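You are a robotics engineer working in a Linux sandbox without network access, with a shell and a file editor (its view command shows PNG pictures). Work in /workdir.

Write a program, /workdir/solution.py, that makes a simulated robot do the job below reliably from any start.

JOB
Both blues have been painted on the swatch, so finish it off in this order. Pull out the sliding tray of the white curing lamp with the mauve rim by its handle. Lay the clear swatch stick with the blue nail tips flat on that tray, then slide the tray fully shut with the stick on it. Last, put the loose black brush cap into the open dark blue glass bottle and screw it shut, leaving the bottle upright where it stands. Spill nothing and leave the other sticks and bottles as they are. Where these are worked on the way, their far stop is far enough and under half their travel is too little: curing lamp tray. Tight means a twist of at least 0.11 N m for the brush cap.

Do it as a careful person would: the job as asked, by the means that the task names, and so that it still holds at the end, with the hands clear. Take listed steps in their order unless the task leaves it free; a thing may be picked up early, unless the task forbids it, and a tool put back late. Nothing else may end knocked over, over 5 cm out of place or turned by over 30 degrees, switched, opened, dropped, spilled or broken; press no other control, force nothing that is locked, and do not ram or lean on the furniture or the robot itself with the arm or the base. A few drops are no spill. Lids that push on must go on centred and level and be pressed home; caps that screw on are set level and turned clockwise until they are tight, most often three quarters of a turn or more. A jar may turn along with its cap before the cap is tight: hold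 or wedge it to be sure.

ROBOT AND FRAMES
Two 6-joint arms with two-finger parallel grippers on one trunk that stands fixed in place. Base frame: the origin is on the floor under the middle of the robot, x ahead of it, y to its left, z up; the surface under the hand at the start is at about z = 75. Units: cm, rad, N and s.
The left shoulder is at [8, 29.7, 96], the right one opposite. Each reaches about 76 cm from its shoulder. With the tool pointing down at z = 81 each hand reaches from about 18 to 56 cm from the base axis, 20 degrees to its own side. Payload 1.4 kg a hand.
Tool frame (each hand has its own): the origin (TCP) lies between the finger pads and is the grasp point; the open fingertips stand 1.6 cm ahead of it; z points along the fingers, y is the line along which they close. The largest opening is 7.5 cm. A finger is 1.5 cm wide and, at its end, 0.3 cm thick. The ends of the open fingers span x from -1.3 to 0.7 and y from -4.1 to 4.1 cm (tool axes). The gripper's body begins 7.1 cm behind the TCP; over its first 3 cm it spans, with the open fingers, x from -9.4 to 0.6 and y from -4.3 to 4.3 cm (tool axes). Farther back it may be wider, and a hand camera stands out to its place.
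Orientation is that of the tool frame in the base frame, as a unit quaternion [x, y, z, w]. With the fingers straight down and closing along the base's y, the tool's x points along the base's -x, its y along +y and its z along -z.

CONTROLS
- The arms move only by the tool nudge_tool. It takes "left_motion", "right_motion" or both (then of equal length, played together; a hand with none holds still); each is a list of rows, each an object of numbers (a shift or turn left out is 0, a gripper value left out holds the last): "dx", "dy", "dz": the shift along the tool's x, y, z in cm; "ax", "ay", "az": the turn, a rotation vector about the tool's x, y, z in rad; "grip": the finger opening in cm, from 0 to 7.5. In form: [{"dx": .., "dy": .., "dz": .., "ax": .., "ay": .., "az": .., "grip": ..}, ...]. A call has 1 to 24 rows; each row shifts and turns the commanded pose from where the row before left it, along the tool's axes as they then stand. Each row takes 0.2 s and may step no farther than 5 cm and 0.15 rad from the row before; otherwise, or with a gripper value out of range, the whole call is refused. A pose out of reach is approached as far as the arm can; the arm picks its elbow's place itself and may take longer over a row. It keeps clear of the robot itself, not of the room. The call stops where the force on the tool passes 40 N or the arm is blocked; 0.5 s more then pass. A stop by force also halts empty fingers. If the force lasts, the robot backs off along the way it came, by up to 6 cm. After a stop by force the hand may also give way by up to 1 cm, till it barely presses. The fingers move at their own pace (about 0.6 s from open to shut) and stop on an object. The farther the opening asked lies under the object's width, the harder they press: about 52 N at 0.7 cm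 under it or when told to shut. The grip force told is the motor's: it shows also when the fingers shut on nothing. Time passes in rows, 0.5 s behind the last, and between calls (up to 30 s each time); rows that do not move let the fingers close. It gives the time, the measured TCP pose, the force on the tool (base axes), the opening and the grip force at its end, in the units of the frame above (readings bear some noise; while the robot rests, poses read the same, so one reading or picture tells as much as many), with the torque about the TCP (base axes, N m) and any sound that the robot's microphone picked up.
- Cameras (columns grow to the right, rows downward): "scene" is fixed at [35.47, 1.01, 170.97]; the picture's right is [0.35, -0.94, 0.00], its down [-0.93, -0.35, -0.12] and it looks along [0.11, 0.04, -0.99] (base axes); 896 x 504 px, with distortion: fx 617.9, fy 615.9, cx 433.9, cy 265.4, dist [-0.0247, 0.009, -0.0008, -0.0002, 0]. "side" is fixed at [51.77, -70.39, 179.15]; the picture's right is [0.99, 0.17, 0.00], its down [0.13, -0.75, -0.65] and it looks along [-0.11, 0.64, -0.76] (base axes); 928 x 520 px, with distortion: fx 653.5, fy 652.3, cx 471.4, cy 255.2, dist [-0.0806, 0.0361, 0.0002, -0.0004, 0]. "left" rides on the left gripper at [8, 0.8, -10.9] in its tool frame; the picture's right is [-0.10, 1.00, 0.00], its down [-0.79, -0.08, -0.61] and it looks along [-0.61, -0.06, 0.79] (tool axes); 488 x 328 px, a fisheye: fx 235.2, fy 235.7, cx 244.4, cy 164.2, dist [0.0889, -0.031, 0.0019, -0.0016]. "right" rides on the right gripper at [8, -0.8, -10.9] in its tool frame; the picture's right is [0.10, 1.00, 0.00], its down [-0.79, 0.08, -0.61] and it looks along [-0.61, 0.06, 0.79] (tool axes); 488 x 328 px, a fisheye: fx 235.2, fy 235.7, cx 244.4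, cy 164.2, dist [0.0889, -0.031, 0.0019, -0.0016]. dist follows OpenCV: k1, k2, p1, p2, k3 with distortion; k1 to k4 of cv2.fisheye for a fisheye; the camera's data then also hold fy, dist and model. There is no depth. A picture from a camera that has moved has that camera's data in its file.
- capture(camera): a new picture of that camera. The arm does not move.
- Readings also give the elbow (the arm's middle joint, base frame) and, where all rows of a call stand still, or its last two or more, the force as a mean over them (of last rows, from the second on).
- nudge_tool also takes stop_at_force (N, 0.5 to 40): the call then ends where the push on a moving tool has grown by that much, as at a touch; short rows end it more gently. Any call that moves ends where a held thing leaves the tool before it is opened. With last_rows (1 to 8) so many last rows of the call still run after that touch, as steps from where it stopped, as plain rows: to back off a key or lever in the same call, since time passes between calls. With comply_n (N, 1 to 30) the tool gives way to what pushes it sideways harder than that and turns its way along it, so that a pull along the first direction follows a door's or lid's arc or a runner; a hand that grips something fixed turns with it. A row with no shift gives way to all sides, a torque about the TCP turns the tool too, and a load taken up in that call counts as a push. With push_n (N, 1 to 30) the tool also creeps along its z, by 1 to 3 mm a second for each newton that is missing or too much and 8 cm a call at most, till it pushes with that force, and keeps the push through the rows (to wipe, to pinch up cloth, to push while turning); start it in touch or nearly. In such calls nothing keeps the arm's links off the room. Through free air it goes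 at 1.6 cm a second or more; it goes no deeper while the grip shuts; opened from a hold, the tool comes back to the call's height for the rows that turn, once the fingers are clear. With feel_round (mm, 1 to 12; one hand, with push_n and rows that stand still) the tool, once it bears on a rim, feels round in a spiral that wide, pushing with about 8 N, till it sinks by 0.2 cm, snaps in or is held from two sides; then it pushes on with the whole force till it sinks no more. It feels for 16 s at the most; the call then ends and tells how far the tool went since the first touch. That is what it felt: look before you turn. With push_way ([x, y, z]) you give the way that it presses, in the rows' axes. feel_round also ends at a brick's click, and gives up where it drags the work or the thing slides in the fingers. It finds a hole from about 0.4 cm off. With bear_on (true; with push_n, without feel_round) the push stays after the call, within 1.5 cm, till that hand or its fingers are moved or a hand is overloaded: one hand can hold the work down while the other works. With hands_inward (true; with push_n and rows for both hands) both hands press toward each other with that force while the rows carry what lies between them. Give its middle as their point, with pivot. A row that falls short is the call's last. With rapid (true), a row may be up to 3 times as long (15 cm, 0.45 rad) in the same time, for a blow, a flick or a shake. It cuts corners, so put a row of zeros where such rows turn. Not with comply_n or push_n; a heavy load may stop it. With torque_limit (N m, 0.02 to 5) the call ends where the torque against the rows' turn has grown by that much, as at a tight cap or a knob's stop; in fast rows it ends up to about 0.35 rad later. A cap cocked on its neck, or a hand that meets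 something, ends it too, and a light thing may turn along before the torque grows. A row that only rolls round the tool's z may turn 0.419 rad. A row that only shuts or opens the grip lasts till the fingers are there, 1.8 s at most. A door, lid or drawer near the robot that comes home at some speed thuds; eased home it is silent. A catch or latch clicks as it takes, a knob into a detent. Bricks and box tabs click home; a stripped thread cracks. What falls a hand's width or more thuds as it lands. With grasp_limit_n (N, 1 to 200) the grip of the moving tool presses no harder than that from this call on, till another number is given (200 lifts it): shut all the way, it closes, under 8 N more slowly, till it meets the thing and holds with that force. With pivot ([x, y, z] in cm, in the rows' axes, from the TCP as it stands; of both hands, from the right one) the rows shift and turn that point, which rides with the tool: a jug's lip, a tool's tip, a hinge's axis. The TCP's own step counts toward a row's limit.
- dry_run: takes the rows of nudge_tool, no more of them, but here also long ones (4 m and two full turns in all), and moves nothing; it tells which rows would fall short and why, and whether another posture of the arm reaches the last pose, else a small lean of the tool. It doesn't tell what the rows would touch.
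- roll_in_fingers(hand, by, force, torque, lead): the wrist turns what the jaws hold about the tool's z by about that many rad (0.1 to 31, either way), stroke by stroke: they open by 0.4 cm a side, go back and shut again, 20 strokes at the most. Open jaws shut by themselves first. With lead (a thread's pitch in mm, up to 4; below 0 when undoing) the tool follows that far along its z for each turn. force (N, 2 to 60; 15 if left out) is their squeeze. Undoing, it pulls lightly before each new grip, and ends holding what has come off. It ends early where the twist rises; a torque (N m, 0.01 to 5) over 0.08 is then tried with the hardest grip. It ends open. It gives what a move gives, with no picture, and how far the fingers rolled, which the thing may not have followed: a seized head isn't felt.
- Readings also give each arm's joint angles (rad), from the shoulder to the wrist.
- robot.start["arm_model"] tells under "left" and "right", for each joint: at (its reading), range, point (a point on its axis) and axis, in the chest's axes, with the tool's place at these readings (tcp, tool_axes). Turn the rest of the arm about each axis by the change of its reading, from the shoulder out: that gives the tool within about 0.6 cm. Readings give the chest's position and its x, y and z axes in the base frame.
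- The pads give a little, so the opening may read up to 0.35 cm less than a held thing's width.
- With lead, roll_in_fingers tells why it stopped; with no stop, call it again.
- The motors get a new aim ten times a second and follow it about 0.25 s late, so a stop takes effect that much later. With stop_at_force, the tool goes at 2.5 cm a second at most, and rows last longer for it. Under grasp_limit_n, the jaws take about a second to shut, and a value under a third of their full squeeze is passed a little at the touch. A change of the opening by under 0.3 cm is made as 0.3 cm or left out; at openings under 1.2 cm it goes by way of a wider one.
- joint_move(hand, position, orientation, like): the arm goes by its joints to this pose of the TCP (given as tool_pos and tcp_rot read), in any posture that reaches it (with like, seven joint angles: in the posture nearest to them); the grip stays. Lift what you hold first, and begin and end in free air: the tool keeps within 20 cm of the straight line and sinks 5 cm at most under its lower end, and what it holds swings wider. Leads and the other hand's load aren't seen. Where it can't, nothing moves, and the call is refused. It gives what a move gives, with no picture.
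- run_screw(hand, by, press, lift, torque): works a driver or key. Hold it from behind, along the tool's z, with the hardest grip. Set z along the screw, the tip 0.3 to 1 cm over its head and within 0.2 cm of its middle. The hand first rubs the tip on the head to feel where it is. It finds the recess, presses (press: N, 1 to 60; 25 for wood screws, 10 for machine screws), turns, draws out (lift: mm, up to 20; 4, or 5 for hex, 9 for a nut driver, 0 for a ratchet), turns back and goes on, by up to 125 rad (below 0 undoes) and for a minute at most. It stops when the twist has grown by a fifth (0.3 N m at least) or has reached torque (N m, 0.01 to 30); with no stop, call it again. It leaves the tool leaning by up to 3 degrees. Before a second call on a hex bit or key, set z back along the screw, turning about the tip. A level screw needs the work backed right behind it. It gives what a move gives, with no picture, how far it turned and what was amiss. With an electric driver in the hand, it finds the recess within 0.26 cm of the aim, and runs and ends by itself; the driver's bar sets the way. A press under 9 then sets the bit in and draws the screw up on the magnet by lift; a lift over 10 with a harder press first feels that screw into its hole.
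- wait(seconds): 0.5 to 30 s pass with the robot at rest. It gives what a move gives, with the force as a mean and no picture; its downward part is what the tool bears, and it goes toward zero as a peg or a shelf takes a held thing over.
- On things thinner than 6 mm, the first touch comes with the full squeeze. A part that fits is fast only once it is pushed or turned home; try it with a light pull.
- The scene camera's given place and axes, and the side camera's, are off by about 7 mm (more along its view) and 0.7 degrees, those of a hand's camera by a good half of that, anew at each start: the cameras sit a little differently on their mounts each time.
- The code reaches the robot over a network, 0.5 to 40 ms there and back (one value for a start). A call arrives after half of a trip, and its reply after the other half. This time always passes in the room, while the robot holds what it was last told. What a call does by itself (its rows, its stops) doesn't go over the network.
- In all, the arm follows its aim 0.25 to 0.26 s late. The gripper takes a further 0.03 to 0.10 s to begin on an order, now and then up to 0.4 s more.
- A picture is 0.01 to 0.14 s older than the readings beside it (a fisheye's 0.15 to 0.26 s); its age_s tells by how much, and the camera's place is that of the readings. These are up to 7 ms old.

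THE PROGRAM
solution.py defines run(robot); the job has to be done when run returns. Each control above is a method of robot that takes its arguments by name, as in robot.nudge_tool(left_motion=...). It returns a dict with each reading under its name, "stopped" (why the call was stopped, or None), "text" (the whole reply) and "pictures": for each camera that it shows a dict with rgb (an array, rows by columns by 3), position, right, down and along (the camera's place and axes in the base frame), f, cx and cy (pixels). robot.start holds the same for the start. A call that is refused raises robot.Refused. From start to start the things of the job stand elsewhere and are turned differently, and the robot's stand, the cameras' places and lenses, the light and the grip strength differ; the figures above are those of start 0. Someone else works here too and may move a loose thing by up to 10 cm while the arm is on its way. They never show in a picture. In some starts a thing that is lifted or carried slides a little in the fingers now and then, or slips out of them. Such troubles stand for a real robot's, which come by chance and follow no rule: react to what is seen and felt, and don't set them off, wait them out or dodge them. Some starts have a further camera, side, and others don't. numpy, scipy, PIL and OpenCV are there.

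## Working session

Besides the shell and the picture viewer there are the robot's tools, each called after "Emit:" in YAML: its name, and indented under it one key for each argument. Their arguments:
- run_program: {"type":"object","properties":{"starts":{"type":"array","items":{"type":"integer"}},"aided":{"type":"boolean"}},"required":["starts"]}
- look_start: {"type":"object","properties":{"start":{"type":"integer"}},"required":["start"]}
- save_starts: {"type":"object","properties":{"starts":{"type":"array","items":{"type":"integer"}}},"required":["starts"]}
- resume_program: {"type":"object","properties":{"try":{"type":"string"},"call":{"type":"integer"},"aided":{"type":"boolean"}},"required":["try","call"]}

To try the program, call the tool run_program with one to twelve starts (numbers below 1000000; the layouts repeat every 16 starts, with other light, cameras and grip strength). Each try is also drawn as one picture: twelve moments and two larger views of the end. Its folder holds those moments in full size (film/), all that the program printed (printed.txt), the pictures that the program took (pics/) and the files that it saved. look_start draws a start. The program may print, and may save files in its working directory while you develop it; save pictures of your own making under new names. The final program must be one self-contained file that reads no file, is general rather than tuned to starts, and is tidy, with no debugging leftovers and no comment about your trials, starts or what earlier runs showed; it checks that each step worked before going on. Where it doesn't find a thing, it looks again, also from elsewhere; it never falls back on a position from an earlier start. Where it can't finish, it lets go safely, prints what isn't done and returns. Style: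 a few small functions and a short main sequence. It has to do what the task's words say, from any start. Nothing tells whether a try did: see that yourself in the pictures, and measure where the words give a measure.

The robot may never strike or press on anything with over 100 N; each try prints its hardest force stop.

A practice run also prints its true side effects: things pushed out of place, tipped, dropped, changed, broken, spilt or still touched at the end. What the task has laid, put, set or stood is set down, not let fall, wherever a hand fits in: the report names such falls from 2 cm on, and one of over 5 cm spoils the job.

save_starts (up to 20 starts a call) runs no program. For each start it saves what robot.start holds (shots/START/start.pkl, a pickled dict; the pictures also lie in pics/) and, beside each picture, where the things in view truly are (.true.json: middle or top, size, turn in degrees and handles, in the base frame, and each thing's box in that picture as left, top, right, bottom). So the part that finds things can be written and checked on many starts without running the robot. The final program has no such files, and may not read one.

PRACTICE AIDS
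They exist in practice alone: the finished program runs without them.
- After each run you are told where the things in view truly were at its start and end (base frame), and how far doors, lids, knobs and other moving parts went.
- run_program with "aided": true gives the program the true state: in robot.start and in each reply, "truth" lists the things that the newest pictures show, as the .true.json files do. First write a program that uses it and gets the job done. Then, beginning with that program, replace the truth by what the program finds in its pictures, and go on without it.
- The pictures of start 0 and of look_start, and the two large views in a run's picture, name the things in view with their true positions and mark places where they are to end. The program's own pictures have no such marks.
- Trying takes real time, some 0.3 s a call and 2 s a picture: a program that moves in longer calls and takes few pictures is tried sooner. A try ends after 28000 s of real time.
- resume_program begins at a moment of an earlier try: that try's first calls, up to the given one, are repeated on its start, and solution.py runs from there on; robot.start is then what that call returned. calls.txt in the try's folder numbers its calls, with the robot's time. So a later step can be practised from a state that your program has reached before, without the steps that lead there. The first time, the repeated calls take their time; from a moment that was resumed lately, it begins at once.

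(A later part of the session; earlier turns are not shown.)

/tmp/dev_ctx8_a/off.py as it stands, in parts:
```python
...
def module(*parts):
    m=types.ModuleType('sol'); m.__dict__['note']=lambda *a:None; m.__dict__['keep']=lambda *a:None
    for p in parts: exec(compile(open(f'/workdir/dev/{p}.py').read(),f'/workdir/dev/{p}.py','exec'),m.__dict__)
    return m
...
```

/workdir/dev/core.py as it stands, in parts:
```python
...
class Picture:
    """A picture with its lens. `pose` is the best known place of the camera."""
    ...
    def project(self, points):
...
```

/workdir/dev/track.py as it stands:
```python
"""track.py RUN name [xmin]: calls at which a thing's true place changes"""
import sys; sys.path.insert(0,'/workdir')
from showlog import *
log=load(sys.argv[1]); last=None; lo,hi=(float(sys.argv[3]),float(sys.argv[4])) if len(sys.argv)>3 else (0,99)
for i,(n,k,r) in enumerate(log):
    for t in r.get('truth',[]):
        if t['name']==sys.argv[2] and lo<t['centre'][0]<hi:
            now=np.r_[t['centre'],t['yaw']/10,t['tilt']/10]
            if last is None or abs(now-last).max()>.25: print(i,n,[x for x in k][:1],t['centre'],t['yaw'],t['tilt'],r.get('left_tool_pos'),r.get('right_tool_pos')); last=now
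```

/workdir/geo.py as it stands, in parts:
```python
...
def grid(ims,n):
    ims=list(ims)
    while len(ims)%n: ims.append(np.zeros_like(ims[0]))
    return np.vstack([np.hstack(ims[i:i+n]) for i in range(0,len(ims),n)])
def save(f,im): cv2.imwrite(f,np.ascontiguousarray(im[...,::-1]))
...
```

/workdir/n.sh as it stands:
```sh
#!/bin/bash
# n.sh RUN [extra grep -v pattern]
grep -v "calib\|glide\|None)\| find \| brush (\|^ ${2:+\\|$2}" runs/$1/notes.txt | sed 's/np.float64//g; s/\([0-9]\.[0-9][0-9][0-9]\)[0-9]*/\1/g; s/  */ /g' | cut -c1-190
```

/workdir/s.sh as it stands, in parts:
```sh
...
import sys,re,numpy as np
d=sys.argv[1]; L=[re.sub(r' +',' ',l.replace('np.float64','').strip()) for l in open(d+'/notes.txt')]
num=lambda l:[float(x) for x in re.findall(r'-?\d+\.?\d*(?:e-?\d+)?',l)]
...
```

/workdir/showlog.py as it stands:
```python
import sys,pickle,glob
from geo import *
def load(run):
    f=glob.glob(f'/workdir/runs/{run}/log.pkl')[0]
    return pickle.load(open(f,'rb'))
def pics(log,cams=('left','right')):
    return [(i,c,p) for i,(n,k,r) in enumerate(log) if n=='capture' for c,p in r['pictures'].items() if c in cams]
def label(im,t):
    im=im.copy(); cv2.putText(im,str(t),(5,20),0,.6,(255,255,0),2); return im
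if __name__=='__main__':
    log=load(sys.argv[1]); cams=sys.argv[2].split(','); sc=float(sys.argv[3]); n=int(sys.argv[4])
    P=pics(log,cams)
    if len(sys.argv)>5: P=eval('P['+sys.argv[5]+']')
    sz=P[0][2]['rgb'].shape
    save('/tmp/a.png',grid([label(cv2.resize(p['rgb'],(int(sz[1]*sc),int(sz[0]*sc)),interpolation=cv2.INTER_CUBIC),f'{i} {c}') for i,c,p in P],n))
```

View /workdir/runs/037_start102/film/02_84s.png

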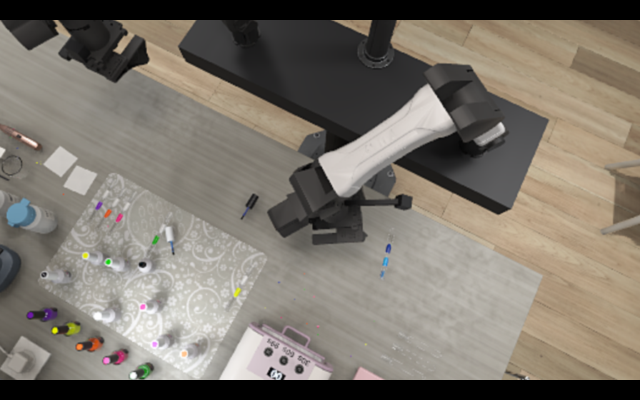

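```bash
cd /workdir && grep -n -A48 " handle 6" runs/037_start114/notes.txt | head -60 | cut -c1-160; ./s.sh 037 | cut -c1-330; ./s.sh 036 | cut -c1-200
```

```text
22:75 handle 6.58
23-79    glide [0.46 0.71 1.61] [-3.2 -0.7  0.8]
24-80    glide [-0.53 -0.48 -1.92] [-12.8  -3.6   1.9]
25-81    glide [ 0.51 -0.42  0.58] [-4.7 -2.2  1.6]
26-82    glide [0.61 0.05 2.59] [ 0.4 -0.7  2.7]
27-83    bear [0.07 0.1  0.11] [ 0.19 -0.51  0.03] [3.8 0.7 2.1] [-0.02  0.05  0.04] [0.89 0.67 3.24]
28-84    bear [ 0.05  0.08 -0.01] [0.09 0.1  0.33] [3.6 1.2 4.6] [-0.05 -0.01  0.08] [1.85 1.16 5.47]
29-85    bear [ 0.11 -0.02 -0.16] [ 0.05 -0.02  0.25] [-9.6 -3.5  8.2] [ 0.14 -0.07  0.  ] [2.99 1.61 7.6 ]
30-86    bear [ 0.11 -0.01 -0.16] [ 0.17 -0.03  0.35] [-4.7 -1.1  7.6] [ 0.08  0.02 -0.02] [3.02 1.64 7.65]
31-86 hold [67.31  2.67 84.04] [ 0.1  -0.   -0.16] [-4.7 -1.1  7.6]
32-87    bear [-0.1  -0.15  0.09] [ 0.15  0.09 -0.22] [ 5.3 -3.1  2.8] [ 0.08  0.07 -0.02] [ 1.23 -0.62  2.14]
33-88    bear [-0.18 -0.15 -0.01] [ 0.3   0.29 -0.28] [-4.7  0.7  6.2] [ 0.   -0.05  0.03] [ 2.39 -1.05  3.56]
34-89    bear [-0.22 -0.16 -0.05] [ 0.2   0.44 -0.32] [-5.8  1.6  8.8] [-0.06 -0.27  0.01] [ 3.41 -1.41  4.72]
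35-90    glide [ 4.37 -0.71 -5.54] [ 5.3 -0.8  2.7]
36-91    glide [ 5.76 -0.57  0.16] [ 9.8 -4.6  0.8]
37-92    glide [ 5.38 -0.66  4.1 ] [ 8.8 -3.1  2. ]
38-93    glide [3.61 0.15 3.44] [ 3.  -2.   1.9]
39-94    glide [2.23 0.34 3.95] [-0.3  1.2  4.3]
40-95    glide [3.44 0.43 1.32] [ 8.4 -3.5  2.5]
41-96    glide [2.99 0.87 2.74] [10.8 -4.8  1.7]
42-97    glide [3.4  0.01 3.9 ] [ 8.6 -3.1  2.5]
43-98    glide [ 3.34 -0.26  3.05] [ 7.3 -2.9  3.4]
44-99 STOP nudge_tool stopped in row 1 (left hand): the arm was blocked; the commanded pose is now the measured one
45-99  
46-99    glide [ 0.61  1.04 -0.39] [ 1.5  0.7 -0.9]
47-100    LAMP most 6.04 [[55.8, 9.5, 76.6]] [-1.0, 0.0, 0.0]
48-101    glide [3.37 1.17 6.16] [-0.4 -0.2  7.6]
49-102    glide [ 5.43  0.55 -1.63] [ 6.1 -2.7 -0.3]
50-103    glide [ 7.3  -0.33  4.65] [ 5.8 -1.6  0. ]
51-104    glide [ 6.08 -0.41  6.22] [ 5.9 -2.9 -1.2]
52-105    glide [ 8.41 -1.14  8.96] [ 6.6 -2.6  2.3]
53-106    glide [ 5.01 -0.23  5.17] [ 8.  -1.7  0.1]
54-107    glide [ 7.26 -0.42  6.9 ] [ 7.1 -0.9  2.2]
55-108    glide [ 4.36 -0.69  4.43] [ 8.4 -1.1  0.5]
56-109    glide [ 6.33 -0.42  5.78] [ 7.9 -1.4  2.9]
57-110    glide [4.34 0.6  3.18] [ 7.6 -1.4  3.2]
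58-111    glide [2.84 0.38 2.35] [ 6.6 -0.8  2.3]
59-112    glide [3.57 0.53 2.15] [3.9 0.2 3.5]
60-113    glide [4.09 0.15 1.91] [6.8 0.4 3.1]
61-114    glide [2.44 0.47 1.94] [ 6.8 -0.5  4.7]
62-115    glide [-1.6   0.99 -0.52] [1.9 1.8 3.3]
63-116    glide [1.59 0.84 1.17] [5.  0.1 3.8]
64-117    glide [3.   1.07 0.4 ] [ 8.3 -3.   1.5]
65-118    glide [2.18 0.85 2.23] [ 6.  -1.3  3.9]
66-119    glide [1.2  1.08 0.14] [ 5.9 -0.5  3.7]
67-120    glide [2.69 0.96 0.85] [6.1 0.6 3.5]
68-121    glide [1.87 1.07 0.8 ] [ 5.5 -0.3  4.9]
69-122    glide [ 0.29  1.05 -0.93] [ 5.9 -0.3  3.1]
70-123    glide [0.38 0.89 0.42] [ 6.7 -1.2  4.9]
--
87:155 handle 6.54
88-159    glide [-2.07 -2.22 -6.04] [-4.5 -1.   1.1]
89-160    glide [ 0.15 -1.11 -0.69] [-0.8 -0.4  0.5]
90-161    glide [2.64 0.52 5.07] [0.4 0.1 0.7]
91-162    glide [1.22 1.35 1.17] [-10.8  -4.8   2.2]
92-163    bear [0.13 0.03 0.04] [ 0.26 -0.26  0.16] [-11.9  -4.6   4.3] [ 0.05 -0.07 -0.09] [0.86 0.37 2.79]
93-164    bear [ 0.1   0.06 -0.08] [ 0.22 -0.19  0.13] [-7.9 -2.3  5.8] [ 0.07  0.   -0.01] [1.78 0.89 5.03]
94-165    bear [ 0.03  0.17 -0.18] [ 0.22 -0.2   0.13] [-7.4 -2.6  8.5] [ 0.14 -0.06  0.03] [2.78 1.54 7.21]
95-166    bear [ 0.08  0.09 -0.16] [ 0.3  -0.34  0.14] [2.3 0.5 7.5] [0.03 0.01 0.01] [2.87 1.49 7.31]
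96-166 hold [67.09  2.7  84.05] [ 0.08  0.1  -0.15] [2.3 0.5 7.5]
037_start102 L6 |0 |48 p-0.21 STOP102:stopped in row 1 (left hand): the arm was blocked; the tray 8.0 lamp 57.4 F6.7/2.7 p7.78 tray 12.0 lamp 56.9 F5.8/3.2 p11.73 |196 took1.00 took1.00 bed0.87 |262 p11.60 317 thud tray -0.0 lamp 61.3 F-9.5/5.2 p-0.25 |351 took1.76 m m d0.6 d0.7 d4.9 |451 0.03 0.03 0.04 0.05 0.05 0.06 0.05 0.07 
037_start104 L8 |0 |48 p-0.17 tray 11.9 lamp 56.6 F6.6/3.5 p11.73 |131 took0.99 took0.99 bed0.87 |240 p11.73 298 thud tray -0.0 lamp 56.6 F-8.4/4.7 p-0.09 |317 took1.78 took1.75 m m d0.7 d0.7 d0.7 m d4.5 |468 0.02 0.04 0.07 0.06 0.06 0.05 0.06 0.05 0.11 0.22 0.21 end cap [33.0, -10.1, 79.2] 82.7 0 -25.0 bottle [33.0, -10.1, 77.6
037_start106 L10 |0 |48 took0.89 took0.96 p-0.13 tray 12.0 lamp 61.6 F7.3/3.4 p11.78 |193 took1.00 STOP215:left tool bed0.28 took1.15 bed0.87 |251 p11.78 tray -0.0 lamp 61.9 F-10.1/4.9 p-0.13 |328 took1.74 m m d0.6 d0.7 d0.6 m d0.6 d0.8 d0.7 m d0.8 d0.7 d0.7 m d0.7 d4.7 |553 0.04 0.05 0.05 0.07 0.08 0.05 0.05 0.07 0.23 0.23 end 
037_start109 L13 |0 |48 took1.01 p-0.25 tray 12.3 lamp 61.7 F6.6/3.5 p12.06 |165 took0.99 bed0.84 |199 p12.14 256 thud tray -0.0 lamp 61.7 F-7.7/4.7 p-0.25 |276 took1.79 took1.77 m m d4.8 |435 0.07 0.08 0.08 0.07 0.07 0.09 0.09 0.10 0.20 0.30 0.35 end cap [37.7, -18.3, 79.2] 82.7 0 3.0 bottle [37.7, -18.3, 77.6] 0 57.0
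037_start111 L15 |0 |48 took0.98 p-0.17 tray 11.2 lamp 55.8 F8.0/3.4 p10.97 |165 took1.01 STOP187:left tool bed0.03 took0.98 bed0.80 |224 p10.80 tray -0.0 lamp 56.5 F-9.6/5.0 p-0.25 |300 took1.78 took1.75 m m d2.8 d0.6 d0.7 m m m m m m d0.5 d0.4 d2.7 m d0.8 d0.8 d4.2 m d0.8 d4.4 |690 0.08 0.07 0.09 0.09 0.09 0.10 0.10 0.10 0.15 
037_start112 L0 |0 |48 took0.99 p-0.21 tray 12.5 lamp 61.7 F6.1/3.3 p12.02 |165 took0.99 bed0.81 |199 p12.10 tray -0.0 lamp 61.9 F-9.0/4.6 p-0.21 |276 took1.73 m m m m d2.4 d0.7 d4.8 |431 0.02 0.07 0.05 0.07 0.05 0.07 0.04 0.07 0.18 0.31 end cap [46.7, 1.7, 79.2] 82.7 0 -7.0 bottle [46.7, 1.7, 77.6] 0 -172.0
037_start113 L1 |0 |48 p-0.09 tray 12.0 lamp 61.6 F7.3/3.3 p11.82 |132 took1.02 bed0.89 |166 p11.82 223 thud tray -0.0 lamp 62.0 F-10.2/4.8 p-0.13 |243 took1.77 m m d0.6 d0.5 d4.7 |416 0.02 0.05 0.06 0.04 0.05 0.06 0.05 0.05 0.05 0.21 0.23 end cap [32.3, -10.3, 79.2] 82.7 0 -12.0 bottle [32.3, -10.3, 77.6] 0 -89.0
037_start114 L2 |0 |48 p-0.04 STOP99:stopped in row 1 (left hand): the arm was blocked; the tray 8.6 lamp 58.2 F6.6/2.7 p8.66 tray 11.7 lamp 58.1 F5.8/2.5 p11.52 |198 took1.01 STOP225:left tool took0.88 took1.44 bed0.00 took1.26 bed0.83 |322 p11.35 377 thud tray -0.0 lamp 61.4 F-10.1/5.0 p-0.29 |408 took1.75 m m d4.8 |491 0.03 0
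036_start100 L4 |0 |48 p-0.25 STOP86:stopped in row 1 (right hand): the arm was blocked; th 94FAILED open_tray the lamp can't be held p-0.13 tray 12.3 lamp 61.6 F7.0/3.1 p12.19 |176 took0.99 took1.43 
036_start102 L6 |0 |48 p-0.13 tray 10.5 lamp 59.9 F7.1/2.8 p10.27 tray 11.5 lamp 59.2 F4.7/1.6 p11.23 |180 took1.04 took1.04 bed0.89 |240 p11.34 294 thud tray -0.0 lamp 61.5 F-9.6/5.3 p-0.38 |320 took
036_start103 L7 |0 |48 p-0.09 tray 12.3 lamp 61.6 F7.0/3.1 p12.03 |128 took0.97 bed0.89 |158 p12.07 tray -0.0 lamp 61.9 F-9.5/5.0 p-0.13 |234 took1.75 m m d4.6 |322 0.02 0.05 0.05 0.05 0.08 0.05 0.05 
036_start104 L8 |0 |48 p-0.17 tray 12.1 lamp 56.5 F6.4/3.1 p11.90 |128 took0.99 took0.99 bed0.87 |231 p11.90 tray -0.0 lamp 56.7 F-8.0/5.0 p-0.13 |307 took1.78 took1.82 took1.78 took1.78 430FAILED sea
036_start105 L9 |0 |48 p-0.17 tray 12.5 lamp 56.7 F5.4/3.4 p12.11 |128 took0.98 took1.01 bed0.82 |189 p11.93 245 thud tray -0.0 lamp 56.8 F-6.2/4.6 p-0.21 |265 took1.75 took1.75 m m d0.7 d0.7 d0.7 m d
036_start107 L11 |0 |48 took1.01 p-0.13 STOP101:stopped in row 4 (left hand): the force on the tool pa 101FAILED open_tray the left arm met something on its way p-0.09 STOP149:stopped in row 1 (right 
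036_start109 L13 |0 |48 took0.96 p-0.25 STOP93:stopped in row 4 (left hand): the force on the tool pa 93FAILED open_tray the left arm met something on its way p-0.04 tray 12.1 lamp 61.8 F6.2/3.4 p11.7
036_start37 L5 |0 |48 p-0.21 tray 11.3 lamp 60.9 F8.2/3.5 p11.07 |128 took1.15 bed0.00 took1.40 bed0.00 took0.97 bed0.82 |207 p10.85 262 thud tray -0.0 lamp 61.1 F-10.4/5.0 p-0.13 |282 took1.73 m m d0
```

```bash
cd /workdir && python3 dev/track.py 037_start111 "brush cap" 50 60 | head; ./n.sh 037_start111 "settle\|lower\|bear" | sed -n '/STEP put/,$p' | head -90
```

```text
0 start [] [52.8, -27.4, 76.0] -47.0 91 [29.69, 15.04, 101.2] [30.99, -12.44, 98.43]
881 nudge_tool ['right_motion'] [54.4, -26.5, 76.0] -49.0 91 [28.51, 41.11, 100.21] [42.65, -20.72, 78.46]
300 STEP put the cap into the bottle
320 approach brush cap 0.793 [ 35.25 -15.34 75. 0. ] [ 35.09 -15.42 75. -0.5 ]
328 touch [0.15 0.04 0. ] [-0.2 -1.5 5.8]
329 took 1.78 16.3 [ 0.12 -0.06 -0.01]
338 laid [38.87 -8.12 75.01] [-1.5 -1.3 8.1]
352 approach brush cap 0.837 [39.13 -8.29 75. -0.5 ] [38.96 -8.29 75. -0.5 ]
360 touch [-0.12 -0.01 0.12] [-5.2 -4.2 7.9]
361 took 1.75 16.9 [-0.08 -0.05 0.13]
378 side -100 25 -35 ((-0.020), (2.110), (3.330e-16))
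385 side -40 20 40 ((-0.079), (2.230), (0.020))
385 miss [-0.05 -0.04 0.04] offset [-0.03 -0.08 2.13] lean -1.298
385 TRUE measured cap [42.4, -20.8, 85.8] 89.3 1 180.0 bottle [42.4, -20.7, 77.6] 0 -96.0
397 side -100 25 -35 ((0.009), (0.520), (-0.009))
410 side -40 22 -35 ((-0.05), (0.640), (0.020))
410 miss [ 0.09 -0.04 -0.05] offset [-0. -0.06 0.54] lean -1.782
410 TRUE measured cap [42.4, -20.7, 84.2] 87.7 1 180.0 bottle [42.4, -20.7, 77.6] 0 -96.0
420 skirt 3.977
425 skirt 3.979
430 skirt 3.987
433 depth 2.835
440 depth 0.568
451 depth 0.661
464 side -100 25 -35 ((0.009), (0.820), (-0.019))
471 side -40 20 40 ((-0.529), (-0.049), (0.080))
471 miss [-0.08 -0.62 -0.46] offset [-0.1 -0.61 0.06] lean -6.096
471 TRUE measured cap [42.3, -20.6, 84.2] 87.7 1 179.0 bottle [42.3, -20.3, 77.6] 0 -97.0
480 side -100 25 -35 ((-0.079), (1.090), (0.040))
487 side -40 20 40 ((0.279), (-0.019), (-0.079))
487 miss [0.11 0.39 0.22] offset [-0.01 0.38 0.76] lean 7.090
487 TRUE measured cap [42.4, -20.4, 84.7] 88.3 5 180.0 bottle [42.3, -20.3, 77.6] 0 -97.0
501 side -100 25 -35 ((-0.109), (1.000), (-0.009))
508 side -40 20 40 ((-0.349), (-0.019), (0.110))
508 miss [-0.12 -0.33 -0.2 ] offset [-0.17 -0.32 0.35] lean -7.532
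508 TRUE measured cap [42.2, -20.4, 84.5] 88.0 2 -180.0 bottle [42.3, -20.3, 77.6] 0 -97.0
518 side -100 25 -35 ((0.009), (1.060), (0.040))
525 side -40 20 40 ((0.279), (-0.139), (-0.089))
525 miss [0.12 0.25 0.1 ] offset [0.07 0.31 0.62] lean 7.697
525 TRUE measured cap [42.5, -20.5, 84.7] 88.3 6 180.0 bottle [42.3, -20.3, 77.6] 0 -97.0
534 side -100 25 -35 ((0.069), (1.090), (-0.009))
541 side -40 20 40 ((-0.199), (0.070), (0.070))
541 miss [ 0.05 -0.28 -0.13] offset [ 0.02 -0.28 0.41] lean -4.972
541 TRUE measured cap [42.3, -20.3, 84.6] 88.1 2 -180.0 bottle [42.3, -20.3, 77.6] 0 -97.0
551 side -100 25 -35 ((-0.109), (1.240), (0.020))
558 side -40 20 40 ((0.009), (1.330), (-0.019))
558 miss [-0.1 0.12 0.75] offset [-0.09 0.09 1.36] lean 2.253
558 TRUE measured cap [42.3, -20.4, 84.8] 88.4 3 180.0 bottle [42.3, -20.3, 77.6] 0 -97.0
561 depth 0.458
565 depth 0.370
579 skirt 3.840
581 depth 2.682
590 side -100 25 -35 ((-0.079), (0.190), (0.030))
597 side -40 20 40 ((-0.199), (-0.079), (0.010))
597 miss [-0.07 -0.1 -0.37] offset [-0.11 -0.17 -0.01] lean 0.832
597 TRUE measured cap [42.4, -20.5, 83.8] 87.4 3 180.0 bottle [42.5, -20.3, 77.6] 0 -97.0
603 depth 0.788
611 depth 0.757
625 skirt 4.209
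629 skirt 3.010
635 skirt 4.215
639 skirt 3.201
644 depth 4.172
655 side -100 25 -35 ((-0.199), (0.760), (0.030))
662 side -40 20 40 ((-0.079), (0.010), (-0.009))
662 miss [-0.09 0.12 -0.12] offset [-0.19 0.06 0.47] lean 2.123
662 TRUE measured cap [42.4, -20.4, 84.4] 88.0 3 180.0 bottle [42.5, -20.3, 77.6] 0 -97.0
673 depth 0.822
688 depth 4.431
688 bottle moved [0.16 0.26]
689 TRUE inserted cap [42.5, -20.3, 80.3] 83.9 4 179.0 bottle [42.6, -20.3, 77.7] 1 -97.0
690 STEP screw the cap tight
690 yaws -75 [-39, -45, -51, -57, -63, -69, -75, -81, -87, -93, -99, -105]
697 hold 3.18
698 TRUE held cap [42.8, -20.4, 79.6] 83.1 0 169.0 bottle [42.8, -20.4, 77.6] 0 -96.0
719 wound [0.07 0.04 0.08 0.01 0.07 0.06 0.08 0.06 0.07 0.1 0.06]
720 TRUE turned cap [42.8, -20.4, 79.6] 83.1 0 169.0 bottle [42.7, -20.4, 77.6] 0 -96.0
721 before [ 0.16 -0.01 0.36]
722 grip 1.75 [0.21 0.04 0.21]
734 wound [0.04 0.06 0.04 0.1 0.04 0.08 0.09 0.06 0.08 0.08 0.06]
735 TRUE turned cap [42.9, -20.5, 79.6] 83.1 1 103.0 bottle [42.9, -20.5, 77.6] 0 -97.0
738 before [ 0.19 -0.05 0.42]
739 grip 1.71 [ 0.17 -0.03 0.14]
751 wound [0.1 0.09 0.08 0.06 0.08 0.08 0.06 0.12 0.09 0.1 0.08]
752 TRUE turned cap [43.0, -20.6, 79.6] 83.1 2 37.0 bottle [43.0, -20.6, 77.7] 2 -97.0
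755 before [ 0.25 -0.12 0.46]
756 grip 1.71 [ 0.27 -0.1 0.22]
768 wound [0.07 0.07 0.08 0.08 0.12 0.09 0.07 0.1 0.07 0.08 0.12]
769 TRUE turned cap [42.9, -20.5, 79.5] 83.1 2 -29.0 bottle [42.9, -20.5, 77.7] 2 -97.0
772 before [ 0.31 -0.12 0.33]
773 grip 1.71 [ 0.34 -0.11 0.34]
785 wound [0.07 0.07 0.06 0.07 0.09 0.08 0.12 0.11 0.1 0.11 0.07]
```

```bash
cd /workdir && python3 - <<'P'
from showlog import *
log=load('037_start111')
for i,(n,k,r) in enumerate(log):
    if n in('capture','start') or i in (880,881,882):
        T=[t for t in r.get('truth',[]) if t['name']=='brush cap' and t['centre'][0]>50]
        if T or i>860: print(i,n,k.get('camera'),[(t['centre'],t['yaw']) for t in T],r.get('right_tool_pos'),list(r.get('pictures',{})))
P
tail -5 runs/037_start111/printed.txt; ./n.sh 037_start111 "settle\|lower\|bear" | tail -12
```

```text
0 start None [([52.8, -27.4, 76.0], -47.0)] [30.99, -12.44, 98.43] ['scene', 'right', 'left', 'side']
5 capture scene [([52.8, -27.4, 76.0], -47.0)] None ['scene']
8 capture right [([52.8, -27.4, 76.0], -47.0), ([67.5, -22.4, 79.3], -102.0)] None ['right']
11 capture right [([71.5, -9.5, 79.3], -102.0), ([67.5, -22.4, 79.3], -102.0), ([72.8, -16.0, 79.3], -100.0), ([52.8, -27.4, 76.0], -47.0)] None ['right']
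14 capture right [([52.8, -27.4, 76.0], -47.0), ([67.5, -22.4, 79.3], -102.0), ([63.1, -34.6, 79.3], -117.0)] None ['right']
17 capture right [([52.8, -27.4, 76.0], -47.0)] None ['right']
20 capture right [([52.8, -27.4, 76.0], -47.0), ([63.1, -34.6, 79.3], -117.0), ([67.5, -22.4, 79.3], -102.0)] None ['right']
23 capture right [([52.8, -27.4, 76.0], -47.0), ([71.5, -9.5, 79.3], -102.0)] None ['right']
30 capture left [([52.8, -27.4, 76.0], -47.0)] None ['left']
36 capture left [([71.5, -9.5, 79.3], -102.0)] None ['left']
39 capture left [([52.8, -27.4, 76.0], -47.0)] None ['left']
53 capture scene [([52.8, -27.4, 76.0], -47.0), ([63.1, -34.6, 79.3], -117.0)] None ['scene']
58 capture scene [([52.8, -27.4, 76.0], -47.0), ([63.1, -34.6, 79.3], -117.0)] None ['scene']
87 capture scene [([52.8, -27.4, 76.0], -47.0)] None ['scene']
91 capture left [([71.5, -9.5, 79.3], -102.0)] None ['left']
95 capture left [([71.5, -9.5, 79.3], -102.0)] None ['left']
141 capture scene [([71.5, -9.5, 79.3], -102.0), ([72.8, -16.0, 79.3], -100.0)] None ['scene']
148 capture scene [([71.5, -9.5, 79.3], -102.0), ([72.8, -16.0, 79.3], -100.0)] None ['scene']
161 capture left [([71.5, -9.5, 79.3], -102.0)] None ['left']
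170 capture scene [([52.8, -27.4, 76.0], -47.0)] None ['scene']
193 capture left [([71.5, -9.5, 79.3], -102.0)] None ['left']
198 capture scene [([52.8, -27.4, 76.0], -47.0)] None ['scene']
203 capture left [([71.5, -9.5, 79.3], -102.0)] None ['left']
224 capture left [([71.5, -9.5, 79.3], -102.0)] None ['left']
228 capture left [([71.5, -9.5, 79.3], -102.0)] None ['left']
273 capture scene [([71.5, -9.5, 79.3], -102.0), ([72.8, -16.0, 79.3], -100.0)] None ['scene']
283 capture scene [([71.5, -9.5, 79.3], -102.0), ([72.8, -16.0, 79.3], -100.0)] None ['scene']
296 capture left [([71.5, -9.5, 79.3], -102.0)] None ['left']
300 capture left [([71.5, -9.5, 79.3], -102.0)] None ['left']
305 capture scene [([52.8, -27.4, 76.0], -47.0)] None ['scene']
310 capture scene [([52.8, -27.4, 76.0], -47.0)] None ['scene']
315 capture scene [([52.8, -27.4, 76.0], -47.0)] None ['scene']
320 capture right [([52.8, -27.4, 76.0], -47.0), ([67.5, -22.4, 79.3], -102.0), ([63.1, -34.6, 79.3], -117.0)] None ['right']
347 capture scene [([52.8, -27.4, 76.0], -47.0), ([63.1, -34.6, 79.3], -117.0)] None ['scene']
352 capture right [([52.8, -27.4, 76.0], -47.0), ([67.5, -22.4, 79.3], -102.0)] None ['right']
377 capture left [([52.8, -27.4, 76.0], -47.0), ([63.1, -34.6, 79.3], -117.0), ([67.5, -22.4, 79.3], -102.0)] None ['left']
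384 capture left [([52.8, -27.4, 76.0], -47.0), ([63.1, -34.6, 79.3], -117.0), ([67.5, -22.4, 79.3], -102.0)] None ['left']
396 capture left [([52.8, -27.4, 76.0], -47.0), ([63.1, -34.6, 79.3], -117.0), ([67.5, -22.4, 79.3], -102.0)] None ['left']
403 capture left [([52.8, -27.4, 76.0], -47.0), ([63.1, -34.6, 79.3], -117.0), ([67.5, -22.4, 79.3], -102.0)] None ['left']
409 capture left [([52.8, -27.4, 76.0], -47.0), ([63.1, -34.6, 79.3], -117.0), ([67.5, -22.4, 79.3], -102.0), ([64.3, -39.9, 79.3], -50.0)] None ['left']
463 capture left [([52.8, -27.4, 76.0], -47.0), ([63.1, -34.6, 79.3], -117.0), ([67.5, -22.4, 79.3], -102.0)] None ['left']
470 capture left [([52.8, -27.4, 76.0], -47.0), ([63.1, -34.6, 79.3], -117.0), ([67.5, -22.4, 79.3], -102.0)] None ['left']
479 capture left [([52.8, -27.4, 76.0], -47.0), ([63.1, -34.6, 79.3], -117.0), ([67.5, -22.4, 79.3], -102.0)] None ['left']
486 capture left [([52.8, -27.4, 76.0], -47.0), ([63.1, -34.6, 79.3], -117.0), ([67.5, -22.4, 79.3], -102.0)] None ['left']
500 capture left [([52.8, -27.4, 76.0], -47.0), ([63.1, -34.6, 79.3], -117.0), ([67.5, -22.4, 79.3], -102.0)] None ['left']
507 capture left [([52.8, -27.4, 76.0], -47.0), ([63.1, -34.6, 79.3], -117.0), ([67.5, -22.4, 79.3], -102.0)] None ['left']
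517 capture left [([52.8, -27.4, 76.0], -47.0), ([63.1, -34.6, 79.3], -117.0), ([67.5, -22.4, 79.3], -102.0)] None ['left']
524 capture left [([52.8, -27.4, 76.0], -47.0), ([63.1, -34.6, 79.3], -117.0), ([67.5, -22.4, 79.3], -102.0)] None ['left']
533 capture left [([52.8, -27.4, 76.0], -47.0), ([63.1, -34.6, 79.3], -117.0), ([67.5, -22.4, 79.3], -102.0)] None ['left']
540 capture left [([52.8, -27.4, 76.0], -47.0), ([63.1, -34.6, 79.3], -117.0), ([67.5, -22.4, 79.3], -102.0)] None ['left']
550 capture left [([52.8, -27.4, 76.0], -47.0), ([63.1, -34.6, 79.3], -117.0), ([67.5, -22.4, 79.3], -102.0)] None ['left']
557 capture left [([52.8, -27.4, 76.0], -47.0), ([63.1, -34.6, 79.3], -117.0), ([67.5, -22.4, 79.3], -102.0)] None ['left']
589 capture left [([52.8, -27.4, 76.0], -47.0), ([63.1, -34.6, 79.3], -117.0), ([67.5, -22.4, 79.3], -102.0)] None ['left']
596 capture left [([52.8, -27.4, 76.0], -47.0), ([63.1, -34.6, 79.3], -117.0), ([67.5, -22.4, 79.3], -102.0)] None ['left']
654 capture left [([52.8, -27.4, 76.0], -47.0), ([63.1, -34.6, 79.3], -117.0), ([67.5, -22.4, 79.3], -102.0)] None ['left']
661 capture left [([52.8, -27.4, 76.0], -47.0), ([63.1, -34.6, 79.3], -117.0), ([67.5, -22.4, 79.3], -102.0)] None ['left']
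689 capture right [([52.8, -27.4, 76.0], -47.0), ([63.1, -34.6, 79.3], -117.0), ([67.5, -22.4, 79.3], -102.0)] None ['right']
698 capture right [([52.8, -27.4, 76.0], -47.0), ([63.1, -34.6, 79.3], -117.0), ([67.5, -22.4, 79.3], -102.0)] None ['right']
720 capture right [([52.8, -27.4, 76.0], -47.0), ([63.1, -34.6, 79.3], -117.0), ([67.5, -22.4, 79.3], -102.0)] None ['right']
735 capture right [([52.8, -27.4, 76.0], -47.0), ([63.1, -34.6, 79.3], -117.0), ([67.5, -22.4, 79.3], -102.0)] None ['right']
752 capture right [([52.8, -27.4, 76.0], -47.0), ([63.1, -34.6, 79.3], -117.0), ([67.5, -22.4, 79.3], -102.0)] None ['right']
769 capture right [([52.8, -27.4, 76.0], -47.0), ([63.1, -34.6, 79.3], -117.0), ([67.5, -22.4, 79.3], -102.0)] None ['right']
786 capture right [([52.8, -27.4, 76.0], -47.0), ([63.1, -34.6, 79.3], -117.0), ([67.5, -22.4, 79.3], -102.0)] None ['right']
803 capture right [([52.8, -27.4, 76.0], -47.0), ([63.1, -34.6, 79.3], -117.0), ([67.5, -22.4, 79.3], -102.0)] None ['right']
820 capture right [([52.8, -27.4, 76.0], -47.0), ([63.1, -34.6, 79.3], -117.0), ([67.5, -22.4, 79.3], -102.0)] None ['right']
837 capture right [([52.8, -27.4, 76.0], -47.0), ([63.1, -34.6, 79.3], -117.0), ([67.5, -22.4, 79.3], -102.0)] None ['right']
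854 capture right [([52.8, -27.4, 76.0], -47.0), ([63.1, -34.6, 79.3], -117.0), ([67.5, -22.4, 79.3], -102.0)] None ['right']
863 capture right [([52.8, -27.4, 76.0], -47.0), ([63.1, -34.6, 79.3], -117.0), ([67.5, -22.4, 79.3], -102.0)] None ['right']
873 capture right [([52.8, -27.4, 76.0], -47.0), ([63.1, -34.6, 79.3], -117.0), ([67.5, -22.4, 79.3], -102.0)] None ['right']
880 nudge_tool None [([52.8, -27.4, 76.0], -47.0), ([63.1, -34.6, 79.3], -117.0), ([67.5, -22.4, 79.3], -102.0)] [42.94, -20.74, 78.84] []
881 nudge_tool None [([54.4, -26.5, 76.0], -49.0), ([63.1, -34.6, 79.3], -117.0), ([67.5, -22.4, 79.3], -102.0)] [42.65, -20.72, 78.46] []
882 nudge_tool None [([54.4, -26.5, 76.0], -49.0), ([63.1, -34.6, 79.3], -117.0), ([67.5, -22.4, 79.3], -102.0), ([64.3, -39.9, 79.3], -50.0)] [43.37, -23.97, 81.74] []
890 capture scene [([54.4, -26.5, 76.0], -49.0), ([63.1, -34.6, 79.3], -117.0)] None ['scene']
Done.
841 grip 1.68 [ 0.32 -0.18 0.26]
853 wound [0.09 0.05 0.07 0.07 0.07 0.08 0.1 0.08 0.1 0.18 0.17]
854 TRUE turned cap [43.1, -20.6, 79.3] 82.8 2 0.0 bottle [43.1, -20.6, 77.7] 2 -98.0
857 before [ 0.6 -0.16 0.43]
858 grip 1.71 [ 0.51 -0.11 0.19]
862 wound [0.23 0.25 0.22]
863 TRUE turned cap [43.1, -20.5, 79.3] 82.8 1 -13.0 bottle [43.1, -20.5, 77.7] 1 -98.0
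866 before [ 0.49 -0.17 0.29]
867 grip 1.71 [ 0.51 -0.08 0.21]
872 wound [0.21 0.14 0.33 0.31]
873 TRUE turned cap [43.2, -20.4, 79.2] 82.7 0 -26.0 bottle [43.2, -20.4, 77.6] 0 -112.0
890 TRUE end cap [43.0, -20.3, 79.2] 82.7 0 -26.0 bottle [43.0, -20.3, 77.6] 0 -111.0
```

```bash
cd /workdir && python3 - <<'P'
from showlog import *
import cv2,numpy as np
log=load('037_start111')
ims=[]
for i in (384,409,463,470,486,507,524,557):
    p=log[i][2]['pictures']['left']; im=p['rgb']
    b=[t for t in log[i][2]['truth'] if t['name']=='blue polish bottle'][0]
    l,t,r,bt=b['box'] if 'box' in b else (0,0,0,0)
    cx,cy=int((l+r)/2),int(t)
    c=cv2.getRectSubPix(im,(70,100),(cx,cy-5))
    ims.append(label(cv2.resize(c,None,fx=4,fy=4,interpolation=cv2.INTER_CUBIC),i))
    print(i,b.keys() if i==384 else '')
save('/tmp/a.png',grid(ims,4))
P
```

```text
384 dict_keys(['name', 'centre', 'size', 'yaw', 'tilt', 'foot_top_z'])
409 
463 
470 
486 
507 
524 
557 
```

```bash
cd /workdir && cat dev/off.py; python3 - <<'P'
from showlog import *
from dev.off import *
import cv2,numpy as np
mod=module('core','calib','see')
log=load('037_start111')
ims=[]
for i in (384,409,463,470,486,507,524,557):
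    r=log[i][2]; p=mod.Picture(r['pictures']['left']); p.pose=r['kept']['pose']
    cx,cy=p.project(np.array([42.4,-20.5,80.5]))
    c=cv2.getRectSubPix(p.rgb,(70,100),(float(cx),float(cy)))
    ims.append(label(cv2.resize(c,None,fx=4,fy=4,interpolation=cv2.INTER_CUBIC),i))
save('/tmp/a.png',grid(ims,4))
P
```

```text
import sys,pickle,types,glob; sys.path.insert(0,'/workdir')
import numpy as np
np.set_printoptions(precision=2,suppress=True,linewidth=170)
def module(*parts):
    m=types.ModuleType('sol'); m.__dict__['note']=lambda *a:None; m.__dict__['keep']=lambda *a:None
    for p in parts: exec(compile(open(f'/workdir/dev/{p}.py').read(),f'/workdir/dev/{p}.py','exec'),m.__dict__)
    return m
class Fake:
    def __init__(s,start): s.start=start
```

View /tmp/a.png

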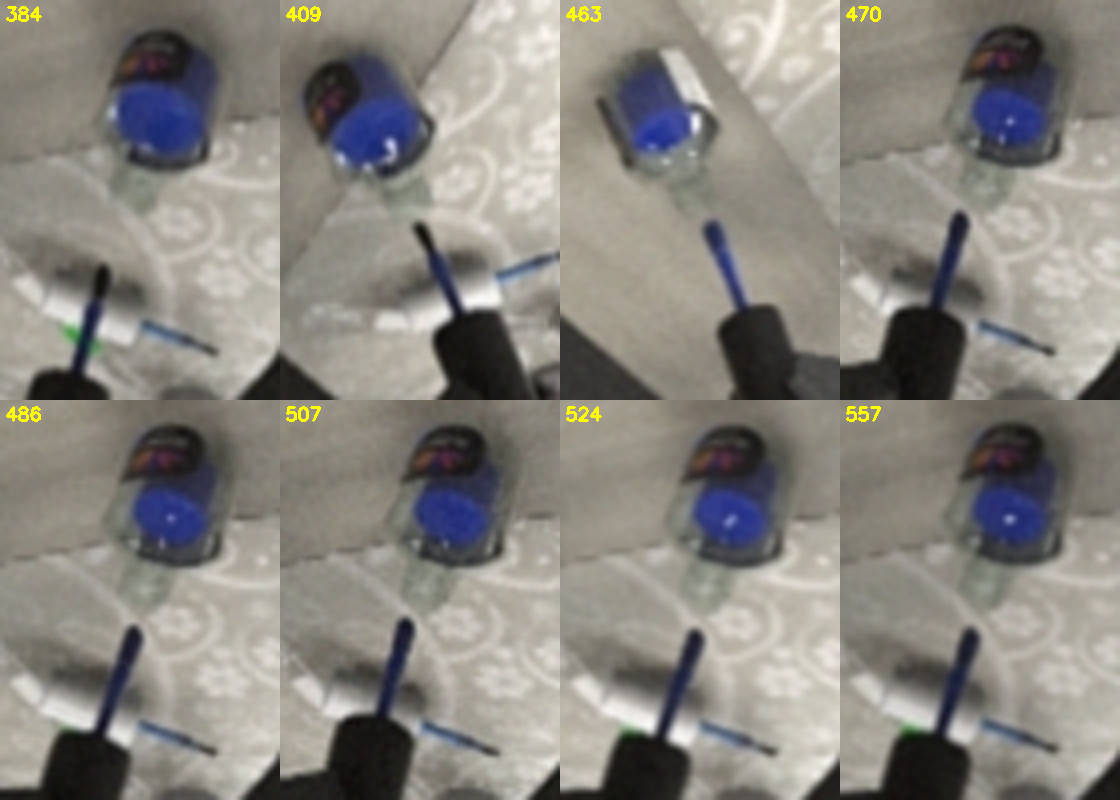

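```bash
cd /workdir && grep " brush (" runs/037_start111/notes.txt | sed 's/np.float64//g; s/\([0-9]\.[0-9][0-9][0-9]\)[0-9]*/\1/g; s/  */ /g'; cat dev/tq.py; ls dev/*.pkl *.pkl 2>/dev/null
```

```text
377 brush (0.147, (-0.220), (-2.529)) (0.016, (-0.100), (-0.069)) (np.float32(0.769),) 3.330e-16
384 brush (0.167, (-0.010), (-2.829)) (0.021, (0.019), (-0.369)) (np.float32(0.659),) 0.020
396 brush (0.153, (-0.220), (-2.499)) (0.022, (-0.100), (-0.039)) (np.float32(0.749),) -0.009
403 brush (0.165, (-0.040), (-2.889)) (0.019, (-0.010), (-0.429)) (np.float32(-0.013),) 0.020
409 brush (0.160, (-0.100), (-2.769)) (0.019, (-0.040), (-0.309)) (np.float32(0.606),) 0.020
463 brush (0.111, (-0.220), (-2.859)) (0.018, (-0.190), (-0.369)) (np.float32(0.762),) -0.019
470 brush (0.118, (0.199), (-3.219)) (0.018, (0.319), (-0.699)) (np.float32(0.446),) 0.080
479 brush (0.107, (-0.160), (-2.859)) (0.019, (-0.160), (-0.399)) (np.float32(0.780),) 0.040
486 brush (0.115, (0.199), (-3.219)) (0.019, (0.229), (-0.609)) (np.float32(0.333),) -0.079
500 brush (0.106, (-0.160), (-2.829)) (0.019, (-0.100), (-0.309)) (np.float32(0.745),) -0.009
507 brush (0.117, (0.289), (-3.249)) (0.018, (0.259), (-0.609)) (np.float32(0.470),) 0.110
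517 brush (0.114, (-0.220), (-2.889)) (0.017, (-0.220), (-0.429)) (np.float32(0.830),) 0.040
524 brush (0.116, (0.229), (-3.189)) (0.017, (0.319), (-0.549)) (np.float32(0.255),) -0.089
533 brush (0.105, (-0.220), (-2.889)) (0.018, (-0.310), (-0.429)) (np.float32(0.720),) -0.009
540 brush (0.113, (0.199), (-3.189)) (0.020, (0.199), (-0.549)) (np.float32(0.382),) 0.070
550 brush (0.110, (-0.190), (-2.859)) (0.019, (-0.190), (-0.399)) (np.float32(0.743),) 0.020
557 brush (0.114, (0.229), (-3.219)) (0.021, (0.289), (-0.579)) (np.float32(0.639),) -0.019
589 brush (0.115, (-0.130), (-2.769)) (0.016, (-0.160), (-0.279)) (np.float32(0.766),) 0.030
596 brush (0.119, (0.289), (-3.129)) (0.020, (0.379), (-0.549)) (np.float32(0.592),) 0.010
654 brush (0.114, (-0.100), (-2.799)) (0.018, (-0.070), (-0.339)) (np.float32(0.724),) 0.030
661 brush (0.118, (0.379), (-3.159)) (0.021, (0.439), (-0.519)) (np.float32(0.459),) -0.009
import sys,re; sys.path.insert(0,'/workdir')
from dev.off import *
from showlog import load
from scipy.spatial.transform import Rotation as R
run=sys.argv[1]; log=load(run)
N=[l.split() for l in open(f'runs/{run}/notes.txt')]
g=[int(n[0]) for n in N if n[1:2]==['grip']]; w=[int(n[0]) for n in N if n[1:2]==['wound']]
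for a,b in zip(g,w):
    rows=[]
    for i in range(a+1,b+1):
        n,k,r=log[i]
        if n!='nudge_tool': continue
        c=[t for t in r.get('truth',[]) if t['name']=='blue polish bottle']
        o=[]
        for s in ('left','right'):
            f=np.array(r[s+'_force']); t=np.array(r[s+'_wrist_torque']); o+=[*f,*t]
        rows.append(o+[r['left_grasp_force'],r['right_grasp_force']])
    rows=np.array(rows)[3:]
    print(a,rows.mean(0),'sd',rows.std(0)[[5,11]])
print([t for n,k,r in log for t in r.get('truth',[]) if t['name']=='brush cap' and t['centre'][0]<52][-1])
print(log[w[-1]][2]['text'][:1500])
```

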